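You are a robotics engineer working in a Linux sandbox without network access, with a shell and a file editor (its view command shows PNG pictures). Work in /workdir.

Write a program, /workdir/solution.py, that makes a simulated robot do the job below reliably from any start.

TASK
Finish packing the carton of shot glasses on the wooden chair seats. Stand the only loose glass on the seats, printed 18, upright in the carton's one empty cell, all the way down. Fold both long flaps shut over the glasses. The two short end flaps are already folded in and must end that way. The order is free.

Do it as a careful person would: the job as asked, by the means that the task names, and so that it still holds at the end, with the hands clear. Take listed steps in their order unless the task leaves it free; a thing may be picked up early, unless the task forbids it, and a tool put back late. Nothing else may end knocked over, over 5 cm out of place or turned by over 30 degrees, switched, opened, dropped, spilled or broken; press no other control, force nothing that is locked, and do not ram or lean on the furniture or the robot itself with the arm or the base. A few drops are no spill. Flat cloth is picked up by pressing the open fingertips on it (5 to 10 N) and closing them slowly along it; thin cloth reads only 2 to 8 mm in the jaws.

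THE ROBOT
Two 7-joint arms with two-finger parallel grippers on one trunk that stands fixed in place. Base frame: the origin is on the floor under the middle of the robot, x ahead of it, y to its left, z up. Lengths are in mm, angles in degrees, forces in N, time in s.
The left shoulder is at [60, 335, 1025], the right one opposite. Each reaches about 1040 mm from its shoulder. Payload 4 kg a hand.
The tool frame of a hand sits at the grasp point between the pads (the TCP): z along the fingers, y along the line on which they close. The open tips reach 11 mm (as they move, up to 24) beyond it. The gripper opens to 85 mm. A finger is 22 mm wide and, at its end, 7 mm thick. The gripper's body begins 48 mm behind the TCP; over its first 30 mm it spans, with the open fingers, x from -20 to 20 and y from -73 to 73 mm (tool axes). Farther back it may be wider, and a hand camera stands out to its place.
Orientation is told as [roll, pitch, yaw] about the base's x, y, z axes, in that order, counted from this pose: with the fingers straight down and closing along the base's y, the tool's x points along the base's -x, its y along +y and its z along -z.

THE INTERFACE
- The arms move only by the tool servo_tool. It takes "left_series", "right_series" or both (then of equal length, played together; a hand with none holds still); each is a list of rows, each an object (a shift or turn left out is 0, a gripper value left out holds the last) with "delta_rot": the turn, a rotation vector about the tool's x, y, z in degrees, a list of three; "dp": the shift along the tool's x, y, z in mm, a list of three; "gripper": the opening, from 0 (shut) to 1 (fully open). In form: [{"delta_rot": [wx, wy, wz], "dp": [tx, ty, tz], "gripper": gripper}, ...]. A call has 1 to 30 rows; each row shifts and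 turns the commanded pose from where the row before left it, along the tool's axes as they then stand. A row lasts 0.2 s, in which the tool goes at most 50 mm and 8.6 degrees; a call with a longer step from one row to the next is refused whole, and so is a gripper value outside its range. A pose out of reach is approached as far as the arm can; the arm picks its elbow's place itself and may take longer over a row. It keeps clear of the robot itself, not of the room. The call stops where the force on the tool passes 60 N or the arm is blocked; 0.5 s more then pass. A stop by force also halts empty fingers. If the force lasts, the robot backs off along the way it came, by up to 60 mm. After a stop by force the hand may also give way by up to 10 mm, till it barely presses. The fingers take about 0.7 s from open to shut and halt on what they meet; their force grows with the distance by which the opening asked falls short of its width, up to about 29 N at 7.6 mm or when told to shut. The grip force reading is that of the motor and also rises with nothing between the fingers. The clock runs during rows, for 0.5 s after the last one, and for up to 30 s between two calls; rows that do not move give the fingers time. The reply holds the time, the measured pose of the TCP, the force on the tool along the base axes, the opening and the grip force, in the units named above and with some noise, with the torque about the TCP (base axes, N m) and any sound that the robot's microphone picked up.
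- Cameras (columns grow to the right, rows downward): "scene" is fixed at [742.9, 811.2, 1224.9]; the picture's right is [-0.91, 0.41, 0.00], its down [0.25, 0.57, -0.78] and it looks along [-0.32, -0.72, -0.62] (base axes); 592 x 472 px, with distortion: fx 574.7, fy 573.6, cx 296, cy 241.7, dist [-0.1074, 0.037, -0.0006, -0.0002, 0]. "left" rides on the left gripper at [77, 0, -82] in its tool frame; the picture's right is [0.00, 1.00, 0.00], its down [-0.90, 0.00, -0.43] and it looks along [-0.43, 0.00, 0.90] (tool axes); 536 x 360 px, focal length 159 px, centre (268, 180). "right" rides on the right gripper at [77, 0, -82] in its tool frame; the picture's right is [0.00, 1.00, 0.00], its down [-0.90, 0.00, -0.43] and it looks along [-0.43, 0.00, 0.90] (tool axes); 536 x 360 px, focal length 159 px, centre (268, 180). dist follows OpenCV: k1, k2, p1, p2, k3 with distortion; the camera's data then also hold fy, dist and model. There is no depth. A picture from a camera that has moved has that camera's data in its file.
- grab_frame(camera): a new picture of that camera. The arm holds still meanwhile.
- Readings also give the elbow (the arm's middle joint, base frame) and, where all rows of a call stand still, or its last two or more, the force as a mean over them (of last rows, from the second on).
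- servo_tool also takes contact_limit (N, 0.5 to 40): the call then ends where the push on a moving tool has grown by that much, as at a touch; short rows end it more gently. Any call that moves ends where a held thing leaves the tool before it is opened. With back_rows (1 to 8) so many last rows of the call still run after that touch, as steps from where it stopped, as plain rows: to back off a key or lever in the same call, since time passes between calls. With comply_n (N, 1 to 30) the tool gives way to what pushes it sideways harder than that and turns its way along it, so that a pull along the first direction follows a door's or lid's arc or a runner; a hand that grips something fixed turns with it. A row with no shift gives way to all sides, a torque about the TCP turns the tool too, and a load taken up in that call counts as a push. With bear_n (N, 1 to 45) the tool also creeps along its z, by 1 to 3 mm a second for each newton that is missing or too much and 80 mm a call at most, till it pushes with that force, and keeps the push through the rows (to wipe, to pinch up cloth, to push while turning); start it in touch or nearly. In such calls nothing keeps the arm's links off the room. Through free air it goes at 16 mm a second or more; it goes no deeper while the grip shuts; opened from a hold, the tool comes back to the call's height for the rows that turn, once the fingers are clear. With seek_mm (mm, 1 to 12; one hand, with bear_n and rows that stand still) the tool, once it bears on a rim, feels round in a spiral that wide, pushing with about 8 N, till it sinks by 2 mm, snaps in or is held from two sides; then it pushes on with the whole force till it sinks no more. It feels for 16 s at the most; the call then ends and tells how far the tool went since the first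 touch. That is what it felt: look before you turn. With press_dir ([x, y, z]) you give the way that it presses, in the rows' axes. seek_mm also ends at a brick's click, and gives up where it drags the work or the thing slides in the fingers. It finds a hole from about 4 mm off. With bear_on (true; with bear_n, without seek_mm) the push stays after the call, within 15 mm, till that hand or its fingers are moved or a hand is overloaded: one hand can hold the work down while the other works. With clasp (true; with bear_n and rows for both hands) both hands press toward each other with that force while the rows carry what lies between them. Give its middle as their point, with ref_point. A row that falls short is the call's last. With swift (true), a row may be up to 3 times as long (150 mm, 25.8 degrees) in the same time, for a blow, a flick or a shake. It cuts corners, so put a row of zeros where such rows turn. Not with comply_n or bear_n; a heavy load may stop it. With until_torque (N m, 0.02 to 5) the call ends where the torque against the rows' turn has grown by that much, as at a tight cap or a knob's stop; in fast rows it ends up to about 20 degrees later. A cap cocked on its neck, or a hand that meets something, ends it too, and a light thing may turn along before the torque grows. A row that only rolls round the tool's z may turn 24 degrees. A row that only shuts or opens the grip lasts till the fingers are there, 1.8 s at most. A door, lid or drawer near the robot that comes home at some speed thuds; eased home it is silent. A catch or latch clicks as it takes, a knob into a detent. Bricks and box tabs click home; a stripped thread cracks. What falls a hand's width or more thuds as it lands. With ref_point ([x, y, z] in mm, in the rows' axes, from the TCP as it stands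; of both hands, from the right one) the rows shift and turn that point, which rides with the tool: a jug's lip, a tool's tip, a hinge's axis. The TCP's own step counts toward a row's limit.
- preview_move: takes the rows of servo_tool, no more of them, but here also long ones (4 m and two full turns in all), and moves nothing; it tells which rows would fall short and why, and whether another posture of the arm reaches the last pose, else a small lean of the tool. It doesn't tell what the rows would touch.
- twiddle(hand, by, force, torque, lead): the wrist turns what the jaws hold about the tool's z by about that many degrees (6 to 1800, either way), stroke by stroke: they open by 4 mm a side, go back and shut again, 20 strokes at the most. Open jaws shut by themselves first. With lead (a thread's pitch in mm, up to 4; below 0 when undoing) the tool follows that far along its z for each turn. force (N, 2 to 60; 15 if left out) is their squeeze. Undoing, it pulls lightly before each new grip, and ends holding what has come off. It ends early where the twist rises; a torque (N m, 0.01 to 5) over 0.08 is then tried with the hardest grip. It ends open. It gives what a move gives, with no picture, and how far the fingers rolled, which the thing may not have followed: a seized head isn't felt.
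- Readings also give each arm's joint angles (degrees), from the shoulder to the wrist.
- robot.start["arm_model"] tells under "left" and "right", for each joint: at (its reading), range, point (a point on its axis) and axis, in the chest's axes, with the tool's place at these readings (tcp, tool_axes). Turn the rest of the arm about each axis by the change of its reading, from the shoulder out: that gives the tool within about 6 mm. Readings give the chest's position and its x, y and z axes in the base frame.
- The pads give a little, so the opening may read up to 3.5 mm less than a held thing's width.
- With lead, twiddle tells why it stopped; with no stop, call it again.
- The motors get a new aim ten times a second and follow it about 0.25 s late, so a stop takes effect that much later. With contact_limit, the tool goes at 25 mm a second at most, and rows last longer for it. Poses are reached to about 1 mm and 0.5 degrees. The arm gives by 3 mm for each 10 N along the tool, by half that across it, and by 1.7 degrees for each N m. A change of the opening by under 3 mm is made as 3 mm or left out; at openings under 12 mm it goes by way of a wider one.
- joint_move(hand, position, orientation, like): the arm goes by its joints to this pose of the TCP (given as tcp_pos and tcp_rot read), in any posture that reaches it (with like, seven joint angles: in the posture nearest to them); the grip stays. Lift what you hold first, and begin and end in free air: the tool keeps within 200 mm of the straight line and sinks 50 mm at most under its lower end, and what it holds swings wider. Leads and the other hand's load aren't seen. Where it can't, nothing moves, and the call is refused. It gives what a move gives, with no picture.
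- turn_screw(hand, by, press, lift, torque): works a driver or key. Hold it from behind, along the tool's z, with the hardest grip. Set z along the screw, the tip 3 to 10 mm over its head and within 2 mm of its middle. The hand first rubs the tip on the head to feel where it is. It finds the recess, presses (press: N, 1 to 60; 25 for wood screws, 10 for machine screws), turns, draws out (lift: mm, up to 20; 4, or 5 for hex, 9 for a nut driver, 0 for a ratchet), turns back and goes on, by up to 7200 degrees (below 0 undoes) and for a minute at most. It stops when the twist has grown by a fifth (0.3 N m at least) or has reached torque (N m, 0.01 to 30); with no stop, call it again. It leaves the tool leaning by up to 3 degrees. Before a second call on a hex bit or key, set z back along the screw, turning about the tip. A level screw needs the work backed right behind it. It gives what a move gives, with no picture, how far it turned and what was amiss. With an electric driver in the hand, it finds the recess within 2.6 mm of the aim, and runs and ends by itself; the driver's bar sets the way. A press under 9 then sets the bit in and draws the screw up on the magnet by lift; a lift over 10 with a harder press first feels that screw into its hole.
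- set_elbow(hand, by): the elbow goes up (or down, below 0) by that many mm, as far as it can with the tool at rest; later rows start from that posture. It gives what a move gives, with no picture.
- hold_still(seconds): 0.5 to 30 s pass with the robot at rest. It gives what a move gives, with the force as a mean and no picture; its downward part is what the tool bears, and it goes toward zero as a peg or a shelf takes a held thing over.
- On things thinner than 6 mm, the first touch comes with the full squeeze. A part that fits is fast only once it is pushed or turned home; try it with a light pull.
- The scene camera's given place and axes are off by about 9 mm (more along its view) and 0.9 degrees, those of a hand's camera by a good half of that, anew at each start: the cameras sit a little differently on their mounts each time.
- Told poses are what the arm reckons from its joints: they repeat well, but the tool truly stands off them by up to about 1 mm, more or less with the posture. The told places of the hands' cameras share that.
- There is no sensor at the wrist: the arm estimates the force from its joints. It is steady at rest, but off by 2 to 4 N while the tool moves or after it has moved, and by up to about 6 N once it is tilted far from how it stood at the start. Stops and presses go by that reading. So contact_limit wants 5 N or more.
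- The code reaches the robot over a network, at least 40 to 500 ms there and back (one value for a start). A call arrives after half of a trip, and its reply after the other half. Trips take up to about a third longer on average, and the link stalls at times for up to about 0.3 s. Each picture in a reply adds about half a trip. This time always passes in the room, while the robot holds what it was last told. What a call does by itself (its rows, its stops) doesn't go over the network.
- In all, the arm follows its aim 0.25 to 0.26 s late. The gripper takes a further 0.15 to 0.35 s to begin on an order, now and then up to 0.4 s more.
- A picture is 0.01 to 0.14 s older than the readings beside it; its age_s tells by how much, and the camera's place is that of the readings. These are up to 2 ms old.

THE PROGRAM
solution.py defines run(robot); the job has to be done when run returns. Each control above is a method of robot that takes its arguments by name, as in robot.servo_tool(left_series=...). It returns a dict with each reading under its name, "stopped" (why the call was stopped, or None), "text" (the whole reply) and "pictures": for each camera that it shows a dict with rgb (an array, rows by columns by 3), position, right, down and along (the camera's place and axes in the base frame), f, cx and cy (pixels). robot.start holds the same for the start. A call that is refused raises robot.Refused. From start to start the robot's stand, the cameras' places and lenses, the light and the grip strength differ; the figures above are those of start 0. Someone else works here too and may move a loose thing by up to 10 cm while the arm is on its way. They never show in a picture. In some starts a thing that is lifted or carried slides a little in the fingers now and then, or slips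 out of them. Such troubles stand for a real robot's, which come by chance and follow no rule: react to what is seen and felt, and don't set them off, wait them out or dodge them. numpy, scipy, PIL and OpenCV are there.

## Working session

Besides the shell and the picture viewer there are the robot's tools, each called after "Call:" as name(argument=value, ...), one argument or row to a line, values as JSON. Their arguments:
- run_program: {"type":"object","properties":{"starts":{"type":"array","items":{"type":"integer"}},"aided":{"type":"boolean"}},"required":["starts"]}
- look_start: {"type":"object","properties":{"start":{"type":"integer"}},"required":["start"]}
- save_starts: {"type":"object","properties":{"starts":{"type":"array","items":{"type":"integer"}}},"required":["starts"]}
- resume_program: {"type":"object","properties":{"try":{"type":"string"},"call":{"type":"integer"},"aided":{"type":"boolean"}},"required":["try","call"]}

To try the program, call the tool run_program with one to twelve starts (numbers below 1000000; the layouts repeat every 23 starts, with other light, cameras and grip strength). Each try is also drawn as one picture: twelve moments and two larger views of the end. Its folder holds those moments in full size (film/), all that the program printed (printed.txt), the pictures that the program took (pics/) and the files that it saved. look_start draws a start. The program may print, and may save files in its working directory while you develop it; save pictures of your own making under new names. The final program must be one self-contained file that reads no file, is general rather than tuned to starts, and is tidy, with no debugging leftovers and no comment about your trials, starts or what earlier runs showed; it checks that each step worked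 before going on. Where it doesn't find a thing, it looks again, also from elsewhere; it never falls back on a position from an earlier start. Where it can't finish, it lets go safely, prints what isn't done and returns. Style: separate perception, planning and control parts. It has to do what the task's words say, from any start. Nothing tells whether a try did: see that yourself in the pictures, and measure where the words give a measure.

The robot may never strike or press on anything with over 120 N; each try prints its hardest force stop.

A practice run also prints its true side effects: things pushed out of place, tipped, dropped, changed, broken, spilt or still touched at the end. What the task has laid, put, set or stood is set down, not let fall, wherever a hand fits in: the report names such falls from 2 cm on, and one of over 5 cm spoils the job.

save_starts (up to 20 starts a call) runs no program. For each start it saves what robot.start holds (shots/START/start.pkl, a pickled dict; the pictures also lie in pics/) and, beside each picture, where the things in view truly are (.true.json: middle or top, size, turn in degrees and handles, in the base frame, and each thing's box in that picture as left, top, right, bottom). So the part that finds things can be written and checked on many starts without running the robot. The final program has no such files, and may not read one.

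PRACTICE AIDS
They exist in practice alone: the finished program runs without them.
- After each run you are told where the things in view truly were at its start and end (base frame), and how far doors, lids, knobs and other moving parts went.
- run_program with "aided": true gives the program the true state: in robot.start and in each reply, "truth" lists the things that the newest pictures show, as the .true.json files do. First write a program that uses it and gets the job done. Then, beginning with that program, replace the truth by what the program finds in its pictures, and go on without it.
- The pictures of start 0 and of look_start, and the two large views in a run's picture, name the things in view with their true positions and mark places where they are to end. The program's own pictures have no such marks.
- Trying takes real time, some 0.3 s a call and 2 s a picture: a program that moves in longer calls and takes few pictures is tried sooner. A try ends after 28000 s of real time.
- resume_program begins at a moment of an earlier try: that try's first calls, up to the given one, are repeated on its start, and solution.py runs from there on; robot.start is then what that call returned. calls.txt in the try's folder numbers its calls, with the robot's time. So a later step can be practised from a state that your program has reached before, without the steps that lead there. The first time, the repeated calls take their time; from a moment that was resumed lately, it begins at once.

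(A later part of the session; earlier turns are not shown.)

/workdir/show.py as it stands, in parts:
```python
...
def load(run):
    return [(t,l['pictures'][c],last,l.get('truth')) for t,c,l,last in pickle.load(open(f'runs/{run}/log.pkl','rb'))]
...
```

```bash
cd /workdir; cat dev/t_ik.py dev/p9_dev.py dev/p8_fall.py dev/p8_lay.py dev/sets.py dev/t_fit3.py dev/v1.py dev/lampgap.py; ls runs
```

```text
exec(open('/workdir/dev/load.py').read())
import time
class Arm:
    def __init__(self, start, name):
        self.model = {key: np.array(value) for key, value in start["arm_model"][name].items()}
        self.chest = np.array(start["chest position"]), np.array(start["chest axes"]).T
    def tool(self, angles, upto=7, p=None):
        model = self.model
        turns = Rotation.from_rotvec((angles - model["at"])[:, None] * model["axis"], degrees=True).as_matrix()
        position, axes = model["tcp"] if p is None else p, model["tool_axes"].T
        for turn, point in zip(turns[:upto][::-1], model["point"][:upto][::-1]):
            position, axes = point + turn @ (position - point), turn @ axes
        return self.chest[0] + self.chest[1] @ position, self.chest[1] @ axes
    def posture(self, pose, guess):
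        def misses(angles):
            position, axes = self.tool(angles)
            return np.r_[position - pose[0], 300 * (axes - pose[1]).ravel(), 0.1 * angles[2], 0.03 * angles[6]]
        low, high = (self.model["range"] + [15, -15]).T
        fit = least_squares(misses, np.clip(guess, low, high), bounds=(low, high))
        return fit.x, np.abs(fit.fun[:12]).max()
if __name__=='__main__':
  fl={-1:Flap(-1,100,112),1:Flap(1,66.5,112)}
  for s,top in((3,[540,70,451.]),(4,[490,120,451.])):
    st=pickle.load(open(f'/workdir/shots/{s}/start.pkl','rb')); arm=Arm(st,'right'); c=Carton(np.array(top),0.)
    print('check',arm.tool(np.array(st['right_joint angles']))[0].round(),st['right_tcp_pos'])
    sp=clear_spot(fl).middle; t=time.time()
    for yaw,roll,pitch,y in[(15,0,0,0),(0,0,0,0),(-90,0,0,0),(-180,0,0,0),(-270,0,0,0),(-345,0,0,0),(0,0,-16,0),(0,0,-50,0),(-180,0,16,0),(-180,0,55,0),(-270,0,36,0),(-270,0,-36,170),(-135,0,44,90),(-305,10,36,0),(-345,0,-40,0),(0,20,0,130),(-180,-20,0,130),(-315,0,-54,160)]:
        g=Grip(sp+[0,y,0],yaw,roll,pitch)
        q,e=arm.posture(g.pose(c,1.0),[20,80,0,100,yaw+165,-pitch,0])
        print(yaw,roll,pitch,q.round().astype(int),round(e,1),'E',arm.tool(q,3,arm.model['point'][3])[0].round())
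    print(time.time()-t)


# DEV ONLY
import pickle, sys, functools
_run=run
def run(robot):
    log=[];f=open('trace.txt','w')
    class Spy:
        Refused=robot.Refused; start=robot.start
        def __getattr__(s,n):
            def call(**kw):
                r=getattr(robot,n)(**kw)
                fr=sys._getframe(1);names=[]
                while fr and len(names)<6: names.append(fr.f_code.co_name);fr=fr.f_back
                tag='<'.join(x for x in names if x not in('_send','follow','picture','<listcomp>','do','run','look'))
                log.append((n,tag,r)); h='left' if 'left_series' in kw else 'right'
                if n=='grab_frame': print(len(log),'pic',tag,file=f)
                elif n=='preview_move': print(len(log),'preview',r['text'][:150].replace('\n',' | '),file=f)
                else: print(len(log),tag,r['time_s'],h[0],r[h+'_tcp_pos'],r[h+'_tcp_rot'],'F',r[h+'_force'],'o',r[h+'_opening'],r[h+'_gripper_force'],(r['stopped'] or '')[:80],[k for k in r if 'sound' in k or 'short' in k or 'heard' in k],file=f)
                f.flush(); return r
            return call
    def watch(fn):
        @functools.wraps(fn)
        def w(*a,**k):
            r=fn(*a,**k)
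            with np.printoptions(precision=1,suppress=True): print('   =',fn.__name__,r,file=f)
            return r
        return w
    G=globals()
    for n in('search_carton','fit_carton','find_loose_glass','find_empty_cell','find_fallen_glass','find_flaps'): G[n]=watch(G[n])
    for n in('regrasp','held_offset','is_seated','fold','track_carton'): setattr(Packing,n,watch(getattr(Packing,n)))
    mf=Packing.measure_flaps
    def m(self): mf(self); print('   = flaps',self.flaps,file=f)
    Packing.measure_flaps=m
    try: _run(Spy())
    finally: pickle.dump(log,open('log.pkl','wb'))


# DEV ONLY: the robot first lays the glass somewhere, then the normal program runs
_plain=run
def _plans_to(carton,flaps,glass,goal):
    out=[]
    for (yaw,tilt),pitch in product(crosswise(glass),range(-60,61,6)):
        take=Grip(glass.middle,yaw,0,pitch)
        for gy,gt in crosswise(goal):
            out.append((take,Grip(goal.middle,gy,0.,(pitch+gt-tilt+180)%360-180)))
        if glass.tilt==LYING==goal.tilt:
            out.append((Grip(glass.middle,wrist_yaw(yaw+90)),Grip(goal.middle,wrist_yaw(yaw+90+goal.heading-glass.heading),0.,pitch)))
            out.append((Grip(glass.middle,wrist_yaw(yaw+90),0.,pitch),Grip(goal.middle,wrist_yaw(yaw+90+goal.heading-glass.heading))))
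    cost=[strain(carton,flaps,a)+strain(carton,flaps,b) for a,b in out]
    return [out[i] for i in np.argsort(cost) if cost[i]<np.inf]
def run(robot):
    rng=np.random.default_rng(int(abs(robot.start['pictures']['right']['rgb'].astype(int).sum()))+SEED)
    job=Packing(robot); job.spot_carton(); job.survey(); h=job.right; c=job.carton
    g=job.seek_glass(); h.move(grasp_pose(c,g,HOVER)); g=job.glass_nearby()
    h.move(grasp_pose(c,g,20)); h.move(grasp_pose(c,g,HOVER)); g=job.glass_nearby()
    spot=clear_spot(job.flaps); lie=lambda hd: replace(spot,tilt=LYING,heading=hd)
    kind=rng.choice(KINDS)
    goals={'wall':[lie(180.),Glass(rng.uniform(-70,-35),-110,LYING,rng.choice([0.,180.]))],
           'upside':[lie(180.),lie(0.),Glass(rng.uniform(-70,-20),rng.uniform(-280,-150),UPSIDE_DOWN)],
           'stand':[Glass(rng.uniform(-70,-30),rng.uniform(-170,-125))],
           'free':[lie(180.),Glass(rng.uniform(-75,10),rng.uniform(-330,-140),LYING,rng.uniform(-180,180))]}[kind]
    for goal in goals:
        if not job.regrasp(_plans_to(c,job.flaps,g,goal)): print('harness lost it'); break
        g=goal
    print('laid',kind,goal)
    job.leave_seat(700); h.move(rest_pose(c,-1),opening=85)
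    start=dict(h.reading); start['pictures']=robot.start['pictures']
    class R:
        Refused=robot.Refused
        def __getattr__(s,n): return start if n=='start' else getattr(robot,n)
    _plain(R())
KINDS=['wall','upside','stand']; SEED=0


# DEV ONLY: the robot first lays the glass somewhere, then the normal program runs
_plain=run
def _plans_to(carton,flaps,glass,goal):
    out=[]
    for (yaw,tilt),pitch in product(crosswise(glass),range(-60,61,6)):
        take=Grip(glass.middle,yaw,0,pitch)
        for gy,gt in crosswise(goal):
            out.append((take,Grip(goal.middle,gy,0.,(pitch+gt-tilt+180)%360-180)))
        if glass.tilt==LYING==goal.tilt:
            out.append((Grip(glass.middle,wrist_yaw(yaw+90)),Grip(goal.middle,wrist_yaw(yaw+90+goal.heading-glass.heading),0.,pitch)))
            out.append((Grip(glass.middle,wrist_yaw(yaw+90),0.,pitch),Grip(goal.middle,wrist_yaw(yaw+90+goal.heading-glass.heading))))
    cost=[strain(carton,flaps,a)+strain(carton,flaps,b) for a,b in out]
    return [out[i] for i in np.argsort(cost) if cost[i]<np.inf]
def run(robot):
    rng=np.random.default_rng(int(abs(robot.start['pictures']['right']['rgb'].astype(int).sum())))
    job=Packing(robot); job.spot_carton(); job.survey(); h=job.right; c=job.carton
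    g=job.seek_glass(); h.move(grasp_pose(c,g,HOVER)); g=job.glass_nearby()
    h.move(grasp_pose(c,g,20)); h.move(grasp_pose(c,g,HOVER)); g=job.glass_nearby()
    spot=clear_spot(job.flaps); lie=lambda hd: replace(spot,tilt=LYING,heading=hd); cases=[]
    def wall():
        hd=rng.choice([0,180])+(rng.uniform(-90,90) if cases else 0)
        return Glass(rng.uniform(-80,-25),-(88+31*abs(np.sin(np.radians(hd)))+22*abs(np.cos(np.radians(hd)))),LYING,hd)
    ups=lambda: Glass(rng.uniform(-70,-20),rng.uniform(-300,-140),UPSIDE_DOWN)
    def go(make):
        nonlocal g
        for _ in range(30):
            goal=make(); P=[p for p in _plans_to(c,job.flaps,g,goal) if -305<p[1].yaw<35]
            if P: break
        if not job.regrasp(P): raise JobError('lost')
        g=goal
    def shoot():
        nonlocal g
        job.leave_seat(c.top[2]+150); pics=[]; T=[]
        def at(q):
            h.move(q,within=15); r=robot.grab_frame(camera='right'); pics.append(r['pictures']['right'])
            T.extend(t for t in r['truth'] if t['name']=='glass' and c.to_local(t['centre'])[1]<-100)
        for q in glass_lookouts(c): at(q)
        h.move(job.over_seat(lane(c,job.flaps),c.top[2]+150))
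        for q in close_lookouts(c,job.flaps): at(q)
        cases.append(dict(pics=pics,truth=T[0],heading=g.heading,top=c.top,yaw=c.yaw,mount=job.mount))
        p=c.to_local(T[0]['centre']); print(round(g.x),round(g.y),g.tilt,round(g.heading),np.round(p),T[0]['tilt']); g=replace(g,x=p[0],y=p[1])
    try:
        go(lambda:lie(180.))
        for _ in range(3): go(wall); shoot(); go(lambda:lie(0.))
        go(ups); shoot(); go(ups); shoot()
    except JobError as e: print('ERR',e)
    pickle.dump(cases,open('lay2.pkl','wb'))
exec(open('/workdir/dev/lying.py').read())
import os
def run_sets(run):
    log=pickle.load(open(f'/workdir/runs/{run}/log.pkl','rb')); tr=open(f'/workdir/runs/{run}/trace.txt').read()
    m=[x for x in re.findall(r'fit_carton \(Carton\(top=array\((.*?)\), yaw=(.*?)\), array\((.*?)\)',tr)][1]
    c=Carton(np.array(eval(m[0])),float(m[1])); mount=np.array(eval(m[2])); out=[]; cur=[]
    for k,tag,r in log:
        if 'seek_glass<pack' not in tag: cur=[]; continue
        if k=='grab_frame':
            cur.append(r)
            if len(cur)==9:
                T=[g for q in cur for g in q.get('truth',[]) if g['name']=='glass' and c.to_local(g['centre'])[1]<-100]
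                out.append(dict(name=run,pics=[q['pictures']['right'] for q in cur],mount=mount,top=c.top,yaw=c.yaw,truth=T[0] if T else None)); cur=[]
    return out
def load_sets():
    S=pickle.load(open('/workdir/dev/sets.pkl','rb'))
    for d in S: d['carton']=Carton(d['top'],d['yaw']); d['views']=[View(p,d['mount']) for p in d['pics']]
    return S
if __name__=='__main__' and sys.argv[1:2]==['make']:
    S=[]
    for d in sorted(glob.glob('/workdir/runs/0[2-9]*_start*')):
        try: S+=run_sets(os.path.basename(d))
        except Exception as e: pass
    pickle.dump(S,open('/workdir/dev/sets.pkl','wb'))
    for i,d in enumerate(S): print(i,d['name'],d['truth'] and (np.round(Carton(d['top'],d['yaw']).to_local(d['truth']['centre'])),d['truth']['tilt'],d['truth']['size']))
exec(open('/workdir/dev/sets.py').read())
np.set_printoptions(precision=2,suppress=True)
S=load_sets()
for i in (5,7,8,1):
    d=S[i]; c=d['carton']; vs=d['views']; p=c.to_local(d['truth']['centre'])
    print(i,'spots',[round(apart(s,p)) for s in pale_spots(vs,c,8)])
    for t,h in((LYING,0.),(LYING,180.),(UPSIDE_DOWN,0.),(UPRIGHT,0.)):
        g,s=fit_glass(vs,c,Glass(p[0],p[1],t,h))
        print('  ',t,round(g.heading),round(apart((g.x,g.y),p),1),round(float(s),2),np.array([glass_scores(v,c,[g],np.zeros((1,3)),1.0)[0,0] for v in vs]))
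exec(open('/workdir/dev/sets.py').read())
S=load_sets(); rows=[]
for i in map(int,sys.argv[1:]):
    d=S[i]; rows.append(np.hstack([crop(v,d['truth']['centre'],40,2) for v in d['views']]))
cv2.imwrite('/workdir/v/crops.png',np.vstack(rows)[...,::-1])
exec(open('/workdir/dev/load.py').read())
import re
def gaps(run,lim=60):
    log=pickle.load(open(f'/workdir/runs/{run}/log.pkl','rb'))
    top=np.array(eval(re.findall(r'fit_carton \(Carton\(top=array\((.*?)\)',open(f'/workdir/runs/{run}/trace.txt').read())[0]))
    n=np.array([.716,-.271,.639]);n/=np.linalg.norm(n);a=np.cross(n,UP);a/=np.linalg.norm(a);b=np.cross(n,a)
    t=np.linspace(0,6.283,60)[:,None]; ring=top+[112,-455,362]+125*(np.cos(t)*a+np.sin(t)*b)
    out=[]
    for i,(k,tag,r) in enumerate(log):
        if 'right_elbow' not in r: continue
        T=np.array(r['right_tcp_pos']);A=tool_axes(*r['right_tcp_rot']);W=T-310*A[:,2];E=np.array(r['right_elbow'])
        s=np.linspace(0,1,30)[:,None];P=np.vstack([W+s*(E-W),T+s*(W-T)])
        out.append((round(np.linalg.norm(P[:,None]-ring,axis=-1).min()),i+1,tag[:20],np.round(T-top).tolist(),r['right_tcp_rot'],np.round(E).tolist()))
    return out
if __name__=='__main__':
    for run in sys.argv[1:]:
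        print(run)
        for o in sorted(gaps(run))[:6]: print('  ',*o)
003_start2
004_start2
005_start2
006_start0
006_start1
006_start3
006_start4
006_start5
006_start6
006_start7
006_start8
007_start1
008_start23
008_start24
008_start25
008_start26
008_start27
008_start28
008_start29
008_start30
008_start31
008_start32
009_start0
009_start2
009_start24
009_start3
009_start4
009_start5
010_start0
010_start1
010_start2
011_start33
011_start34
011_start35
011_start36
011_start37
011_start38
011_start39
011_start40
011_start41
011_start42
011_start43
011_start44
012_start0
012_start1
012_start2
013_start0
013_start1
013_start10
013_start11
013_start12
013_start3
013_start4
013_start5
013_start6
013_start7
013_start8
013_start9
014_start1
015_start1
016_start0
017_start1
017_start4
017_start5
017_start7
018_start1
019_start3
019_start4
019_start7
019_start8
020_start3
021_start3
022_start3
023_start10
023_start11
023_start12
023_start3
023_start8
023_start9
024_start10
024_start11
024_start16
024_start7
024_start8
024_start9
025_start13
025_start14
025_start15
025_start18
026_start12
026_start19
026_start4
026_start9
```

```bash
cd /workdir; python3 - <<'E'
import pickle,numpy as np
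st=pickle.load(open('shots/4/start.pkl','rb'))
print(st.keys())
for k,v in st['arm_model']['right'].items(): print(k,v)
print(st['right_joint angles'])
log=pickle.load(open('runs/026_start9/log.pkl','rb'))
n=0
for k,tag,r in log:
    if 'right_joint angles' in r and k!='grab_frame' and k!='preview_move':
        n+=1
        if n<45: print(k,tag[:30],r['right_tcp_pos'],r['right_tcp_rot'],r['right_joint angles'],r['right_elbow'])
E
cat dev/load.py dev/lying.py rep.py
```

```text
dict_keys(['stopped', 'text', 'time_s', 'left_tcp_pos', 'left_tcp_rot', 'left_force', 'left_ft_torque', 'left_opening', 'left_gripper_force', 'left_joint angles', 'left_elbow', 'right_tcp_pos', 'right_tcp_rot', 'right_force', 'right_ft_torque', 'right_opening', 'right_gripper_force', 'right_joint angles', 'right_elbow', 'chest position', 'chest axes', 'pictures', 'arm_model'])
at [11.58, 50.14, -21.45, 90.76, 23.97, 43.67, 136.44]
range [[-175.0, 175.0], [-126.0, 126.0], [-175.0, 175.0], [2.0, 145.0], [-175.0, 175.0], [-117.0, 117.0], [-175.0, 175.0]]
point [[60.0, -330.0, -128.4], [61.1, -335.3, 0.0], [220.6, -309.1, 134.8], [376.1, -271.2, 271.5], [477.9, -166.5, 122.6], [530.8, -115.9, 46.0], [530.8, -115.8, -121.5]]
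axis [[0.0, 0.0, 1.0], [-0.2007, 0.9796, 0.0], [-0.752, -0.1541, -0.6409], [-0.4164, 0.8648, 0.2806], [-0.5009, -0.4758, 0.723], [-0.6887, 0.725, 0.0], [-0.0004, -0.0004, 1.0]]
slides [False, False, False, False, False, False, False]
tcp [530.8, -115.7, -263.5]
tool_axes [[-1.0, 0.0006, -0.0004], [0.0006, 1.0, 0.0004], [0.0004, 0.0004, -1.0]]
[11.6, 50.1, -21.4, 90.8, 24.0, 43.7, 136.4]
servo_tool move<survey [522.5, -149.3, 705.7] [0.0, 0.0, 0.0] [9.0, 54.5, -19.8, 95.8, 28.7, 34.9, 135.0] [398.1, -282.0, 1270.9]
servo_tool move<look_from<survey [579.6, 64.0, 609.1] [0.0, 0.0, 0.0] [29.3, 79.1, -21.0, 51.9, 26.3, 52.8, 129.9] [423.0, -133.1, 1106.9]
servo_tool move<look_from<survey [551.0, 40.2, 589.9] [-0.1, 0.0, -45.1] [32.5, 75.6, -9.8, 63.1, 14.3, 42.5, 89.3] [406.0, -116.0, 1131.0]
servo_tool move<look_from<survey [531.4, 0.5, 600.6] [-0.1, 0.1, -99.9] [35.5, 70.1, 1.2, 75.0, -2.3, 34.9, 47.0] [385.0, -105.1, 1167.9]
servo_tool move<look_from<survey [532.1, 55.6, 601.4] [-0.1, 20.0, -45.2] [19.0, 80.4, -25.8, 58.0, 8.8, 50.3, 103.6] [454.0, -201.0, 1098.1]
servo_tool move<look_from<survey [522.1, 54.7, 612.2] [22.0, 0.1, -45.1] [36.9, 66.0, -2.3, 95.0, 13.9, -2.9, 83.4] [371.0, -104.0, 1196.0]
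servo_tool move<look_from<survey [559.7, 16.5, 625.5] [0.2, -18.0, -44.8] [48.5, 71.0, 9.7, 69.9, 13.8, 40.1, 79.3] [328.2, -36.0, 1160.9]
servo_tool move<look_from<seek_glass [509.0, -134.9, 600.8] [0.0, -0.3, -45.2] [20.3, 64.9, -5.0, 95.0, 13.6, 20.7, 99.6] [418.9, -202.9, 1204.1]
servo_tool move<seek_glass [494.1, -141.3, 489.3] [0.0, 0.1, 0.0] [17.6, 79.4, -8.6, 89.8, 37.4, 13.8, 124.1] [456.0, -210.0, 1103.0]
servo_tool move<<module> [489.4, -250.5, 490.2] [0.2, 0.1, 0.0] [6.8, 78.2, -4.7, 97.3, 44.0, 6.4, 128.4] [468.9, -286.1, 1110.9]
servo_tool move<<module> [490.1, -250.7, 474.1] [0.0, 0.1, 0.0] [7.2, 80.4, -4.3, 95.4, 44.1, 6.1, 128.1] [472.2, -283.0, 1096.1]
servo_tool move<<module> [490.7, -250.9, 489.8] [0.1, 0.1, 0.0] [6.7, 78.3, -4.9, 97.0, 44.3, 6.8, 128.1] [469.9, -287.1, 1111.0]
servo_tool move<regrasp<w<go [494.4, -228.3, 479.3] [-0.1, -0.1, -0.1] [9.9, 79.8, -4.6, 94.5, 39.3, 7.4, 130.1] [468.9, -264.0, 1099.9]
servo_tool swing<regrasp<w<go [494.5, -228.3, 479.3] [0.0, 0.0, -75.0] [12.6, 79.5, -0.6, 94.5, 5.1, 6.0, 87.2] [465.0, -245.2, 1101.1]
set_elbow raise_elbow<swing<regrasp<w<go [494.4, -228.4, 479.3] [0.0, 0.0, -74.8] [12.5, 79.5, -0.6, 94.6, 5.2, 5.9, 87.3] [465.0, -245.2, 1101.1]
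servo_tool swing<regrasp<w<go [494.1, -228.4, 479.2] [0.2, 0.0, -150.1] [15.6, 79.5, 3.5, 94.8, -29.8, 6.5, 44.6] [460.1, -224.0, 1101.1]
set_elbow raise_elbow<swing<regrasp<w<go [494.0, -228.4, 479.2] [0.2, 0.0, -149.9] [15.6, 79.5, 3.5, 94.8, -29.7, 6.5, 44.7] [460.1, -224.0, 1101.1]
servo_tool swing<regrasp<w<go [494.6, -228.6, 479.7] [-0.2, 0.0, 135.1] [21.7, 80.0, 12.4, 95.2, -68.4, 13.2, 3.4] [447.0, -181.9, 1096.8]
set_elbow raise_elbow<swing<regrasp<w<go [494.5, -228.9, 479.6] [-0.2, 0.1, 135.3] [16.4, 79.4, 4.9, 95.0, -42.0, 7.3, -18.5] [458.1, -218.0, 1102.0]
servo_tool swing<regrasp<w<go [490.6, -239.0, 479.6] [-0.1, 13.9, 135.2] [25.3, 80.6, 6.1, 101.7, -43.7, -10.0, -25.7] [438.1, -157.9, 1092.9]
set_elbow raise_elbow<swing<regrasp<w<go [490.8, -239.3, 479.5] [0.0, 14.0, 135.2] [25.3, 80.6, 6.2, 101.7, -43.8, -10.0, -25.7] [438.0, -157.1, 1092.9]
servo_tool swing<regrasp<w<go [487.8, -250.0, 477.8] [0.1, 27.9, 135.2] [37.8, 85.4, 10.6, 103.9, -53.5, -21.4, -30.0] [395.0, -77.0, 1058.0]
set_elbow raise_elbow<swing<regrasp<w<go [487.8, -250.2, 477.6] [0.1, 27.9, 135.2] [37.8, 85.4, 10.6, 103.8, -53.6, -21.3, -29.9] [395.0, -77.0, 1056.9]
servo_tool swing<regrasp<w<go [485.8, -260.9, 477.1] [0.0, 42.0, 135.0] [51.6, 93.0, 16.1, 101.5, -71.7, -27.1, -28.4] [324.9, -3.9, 1001.0]
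set_elbow raise_elbow<swing<regrasp<w<go [485.0, -260.5, 476.5] [0.1, 42.0, 135.1] [47.4, 92.1, 11.1, 101.4, -71.7, -32.7, -24.5] [349.0, -23.9, 1008.2]
servo_tool feel_down<regrasp<w<go [484.2, -245.0, 421.5] [0.1, 42.0, 135.1] [48.6, 99.1, 10.3, 91.6, -79.2, -32.3, -18.7] [338.9, -21.9, 957.0]
servo_tool set_opening<regrasp<w<go [484.1, -244.9, 421.7] [0.1, 42.0, 135.1] [48.6, 99.1, 10.2, 91.7, -79.2, -32.3, -18.7] [338.9, -21.9, 957.0]
servo_tool swing<regrasp<w<go [483.9, -261.4, 477.5] [0.1, 41.9, 135.1] [47.5, 92.1, 11.3, 101.7, -71.4, -32.5, -25.0] [347.8, -24.0, 1008.0]
set_elbow raise_elbow<swing<regrasp<w<go [484.5, -261.3, 476.8] [0.0, 42.0, 135.1] [40.3, 91.6, 3.1, 101.2, -70.2, -41.7, -19.7] [384.0, -61.9, 1013.1]
servo_tool swing<regrasp<w<go [487.2, -249.5, 478.1] [-0.1, 28.0, 135.0] [30.5, 84.9, 1.5, 103.8, -59.5, -30.0, -18.0] [424.0, -122.0, 1062.0]
set_elbow raise_elbow<swing<regrasp<w<go [487.4, -250.0, 478.9] [-0.3, 28.0, 135.0] [30.3, 84.8, 1.4, 104.0, -58.9, -30.2, -18.3] [425.1, -122.8, 1063.0]
servo_tool swing<regrasp<w<go [491.1, -239.1, 479.2] [-0.2, 14.3, 135.1] [21.8, 80.6, 1.3, 101.7, -54.8, -14.3, -11.8] [447.9, -181.1, 1093.1]
set_elbow raise_elbow<swing<regrasp<w<go [491.2, -239.2, 479.3] [-0.3, 14.4, 135.1] [21.8, 80.6, 1.3, 101.8, -54.9, -14.5, -11.9] [447.9, -181.1, 1093.1]
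servo_tool swing<regrasp<w<go [494.8, -228.8, 479.9] [-0.1, -0.2, 134.8] [18.2, 79.5, 7.7, 94.9, -54.3, 9.7, -8.1] [455.1, -206.0, 1100.0]
set_elbow raise_elbow<swing<regrasp<w<go [494.5, -229.2, 479.4] [0.0, -0.1, 134.8] [18.3, 79.6, 7.8, 94.9, -54.3, 9.6, -8.2] [454.9, -204.8, 1100.0]
servo_tool swing<regrasp<w<go [493.9, -228.6, 479.8] [0.3, 0.0, -150.1] [14.6, 79.4, 2.0, 94.9, -16.8, 5.9, 32.4] [462.1, -231.0, 1102.1]
set_elbow raise_elbow<swing<regrasp<w<go [494.1, -228.6, 480.1] [0.3, 0.0, -150.2] [14.6, 79.4, 2.1, 94.9, -16.9, 6.0, 32.3] [462.1, -231.0, 1102.1]
servo_tool swing<regrasp<w<go [494.6, -228.9, 479.6] [-0.1, 0.0, -75.3] [11.1, 79.6, -2.5, 94.4, 21.8, 6.6, 71.4] [467.0, -255.1, 1100.8]
set_elbow raise_elbow<swing<regrasp<w<go [494.8, -228.9, 479.5] [-0.1, 0.0, -74.8] [11.1, 79.6, -2.5, 94.4, 22.1, 6.6, 71.7] [466.9, -256.2, 1101.0]
servo_tool swing<regrasp<w<go [494.0, -229.2, 479.6] [0.2, 0.0, -0.1] [6.9, 80.1, -8.4, 94.5, 56.5, 9.8, 115.4] [472.0, -285.8, 1097.9]
set_elbow raise_elbow<swing<regrasp<w<go [493.9, -229.3, 479.3] [0.2, 0.0, 0.0] [6.9, 80.2, -8.4, 94.5, 56.5, 9.8, 115.5] [472.0, -285.8, 1097.9]
servo_tool swing<regrasp<w<go [491.4, -228.4, 476.9] [0.0, -15.5, 0.2] [36.1, 85.3, 24.5, 108.6, 31.2, -30.5, 114.2] [403.1, -88.1, 1055.9]
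set_elbow raise_elbow<swing<regrasp<w<go [491.2, -228.5, 476.8] [0.0, -15.3, 0.1] [24.0, 82.1, 9.7, 108.2, 8.5, -24.6, 148.1] [443.1, -165.8, 1080.9]
servo_tool swing<regrasp<w<go [487.8, -229.3, 472.7] [-0.2, -30.8, 0.1] [34.1, 91.4, 13.8, 115.2, -5.8, -51.8, 147.2] [411.0, -98.9, 1012.9]
import pickle,numpy as np,cv2,sys
sys.path.insert(0,'/workdir')
src=''.join(open(f'/workdir/dev/{n}.py').read() for n in('p0_head','p1_perc','p2_perc','p2b_perc','p3_plan','p3b_plan'))
exec(src)
def case(s):
    d=pickle.load(open(f'/workdir/runs/013_start{s}/drop.pkl','rb'))
    d['carton']=Carton(d['top'],d['yaw'])
    d['views']=[View(p,d['mount']) for p in d['after']]
    d['old']=[View(p,d['mount']) for p in d['before']]
    d['glass']=[g for g in d['truth'] if g['name']=='glass' and g['centre'][1]<400 and (g['tilt']>5 or abs(g['centre'][2]-416)>1.5)][0]
    return d
exec(open('/workdir/dev/load.py').read())
import re
def last_views(run,n=4):
    log=pickle.load(open(f'/workdir/runs/{run}/log.pkl','rb'))
    pics=[r['pictures']['right'] for k,tag,r in log if k=='grab_frame' and 'seek_glass' in tag][-n:]
    m=re.findall(r'fit_carton \(Carton\(top=array\((.*?)\), yaw=(.*?)\), array\((.*?)\)',open(f'/workdir/runs/{run}/trace.txt').read())[0]
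    return [View(p,np.array(eval(m[2]))) for p in pics],Carton(np.array(eval(m[0])),float(m[1]))
def crop(v,p,h=45,s=4):
    u,w=v.project(np.array(p,float)); M=np.float32([[s,0,(h-u)*s],[0,s,(h-w)*s]])
    return cv2.warpAffine(v.picture['rgb'],M,(2*h*s,2*h*s),flags=cv2.INTER_CUBIC)
import glob
def lay_cases():
    out=[]
    for f in sorted(glob.glob('/workdir/runs/*/lay.pkl')):
        for i,d in enumerate(pickle.load(open(f,'rb'))):
            if d['true'] is None: continue
            d['name']=f.split('/')[-2]+'_%d'%i; d['carton']=Carton(d['top'],d['yaw'])
            d['cv']=[View(p,d['mount']) for p in d['close']]; d['fv']=[View(p,d['mount']) for p in d['far']]
            out.append(d)
    return out
import sys,glob,re
for d in sorted(glob.glob(f'runs/{sys.argv[1]}_start*'),key=lambda s:int(s.split('start')[1])):
    t=open(d+'/trace.txt').read().split('\n')
    g=lambda k:[re.sub(r'\s+',' ',x.split(k)[1].strip()) for x in t if '= '+k in x]
    cal=re.search(r'top=array\(\[(.*?)\]\), yaw=(\S{5}).*float64\((.{4})',g('fit_carton')[0])
    fl=[re.findall(r'angle=([\d.]+)',x) for x in g('flaps')]
    ins=[re.search(r', ([\d.]+)\] \[',x).group(1) for x in t if 'feel_down<insert' in x]
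    seat=[re.search(r', ([\d.]+)\] \[',x).group(1) for x in t if 'feel_down<is_seated' in x]
    print(d.split('/')[1],cal.groups(),'looks',len(g('find_loose_glass')),'none',g('find_loose_glass').count('None'),'held',g('held_offset'),'ins',ins,seat,fl[-1:], 'folds',len(g('fold')),'SLIP' if any('left the tool' in x for x in t) else '')
```

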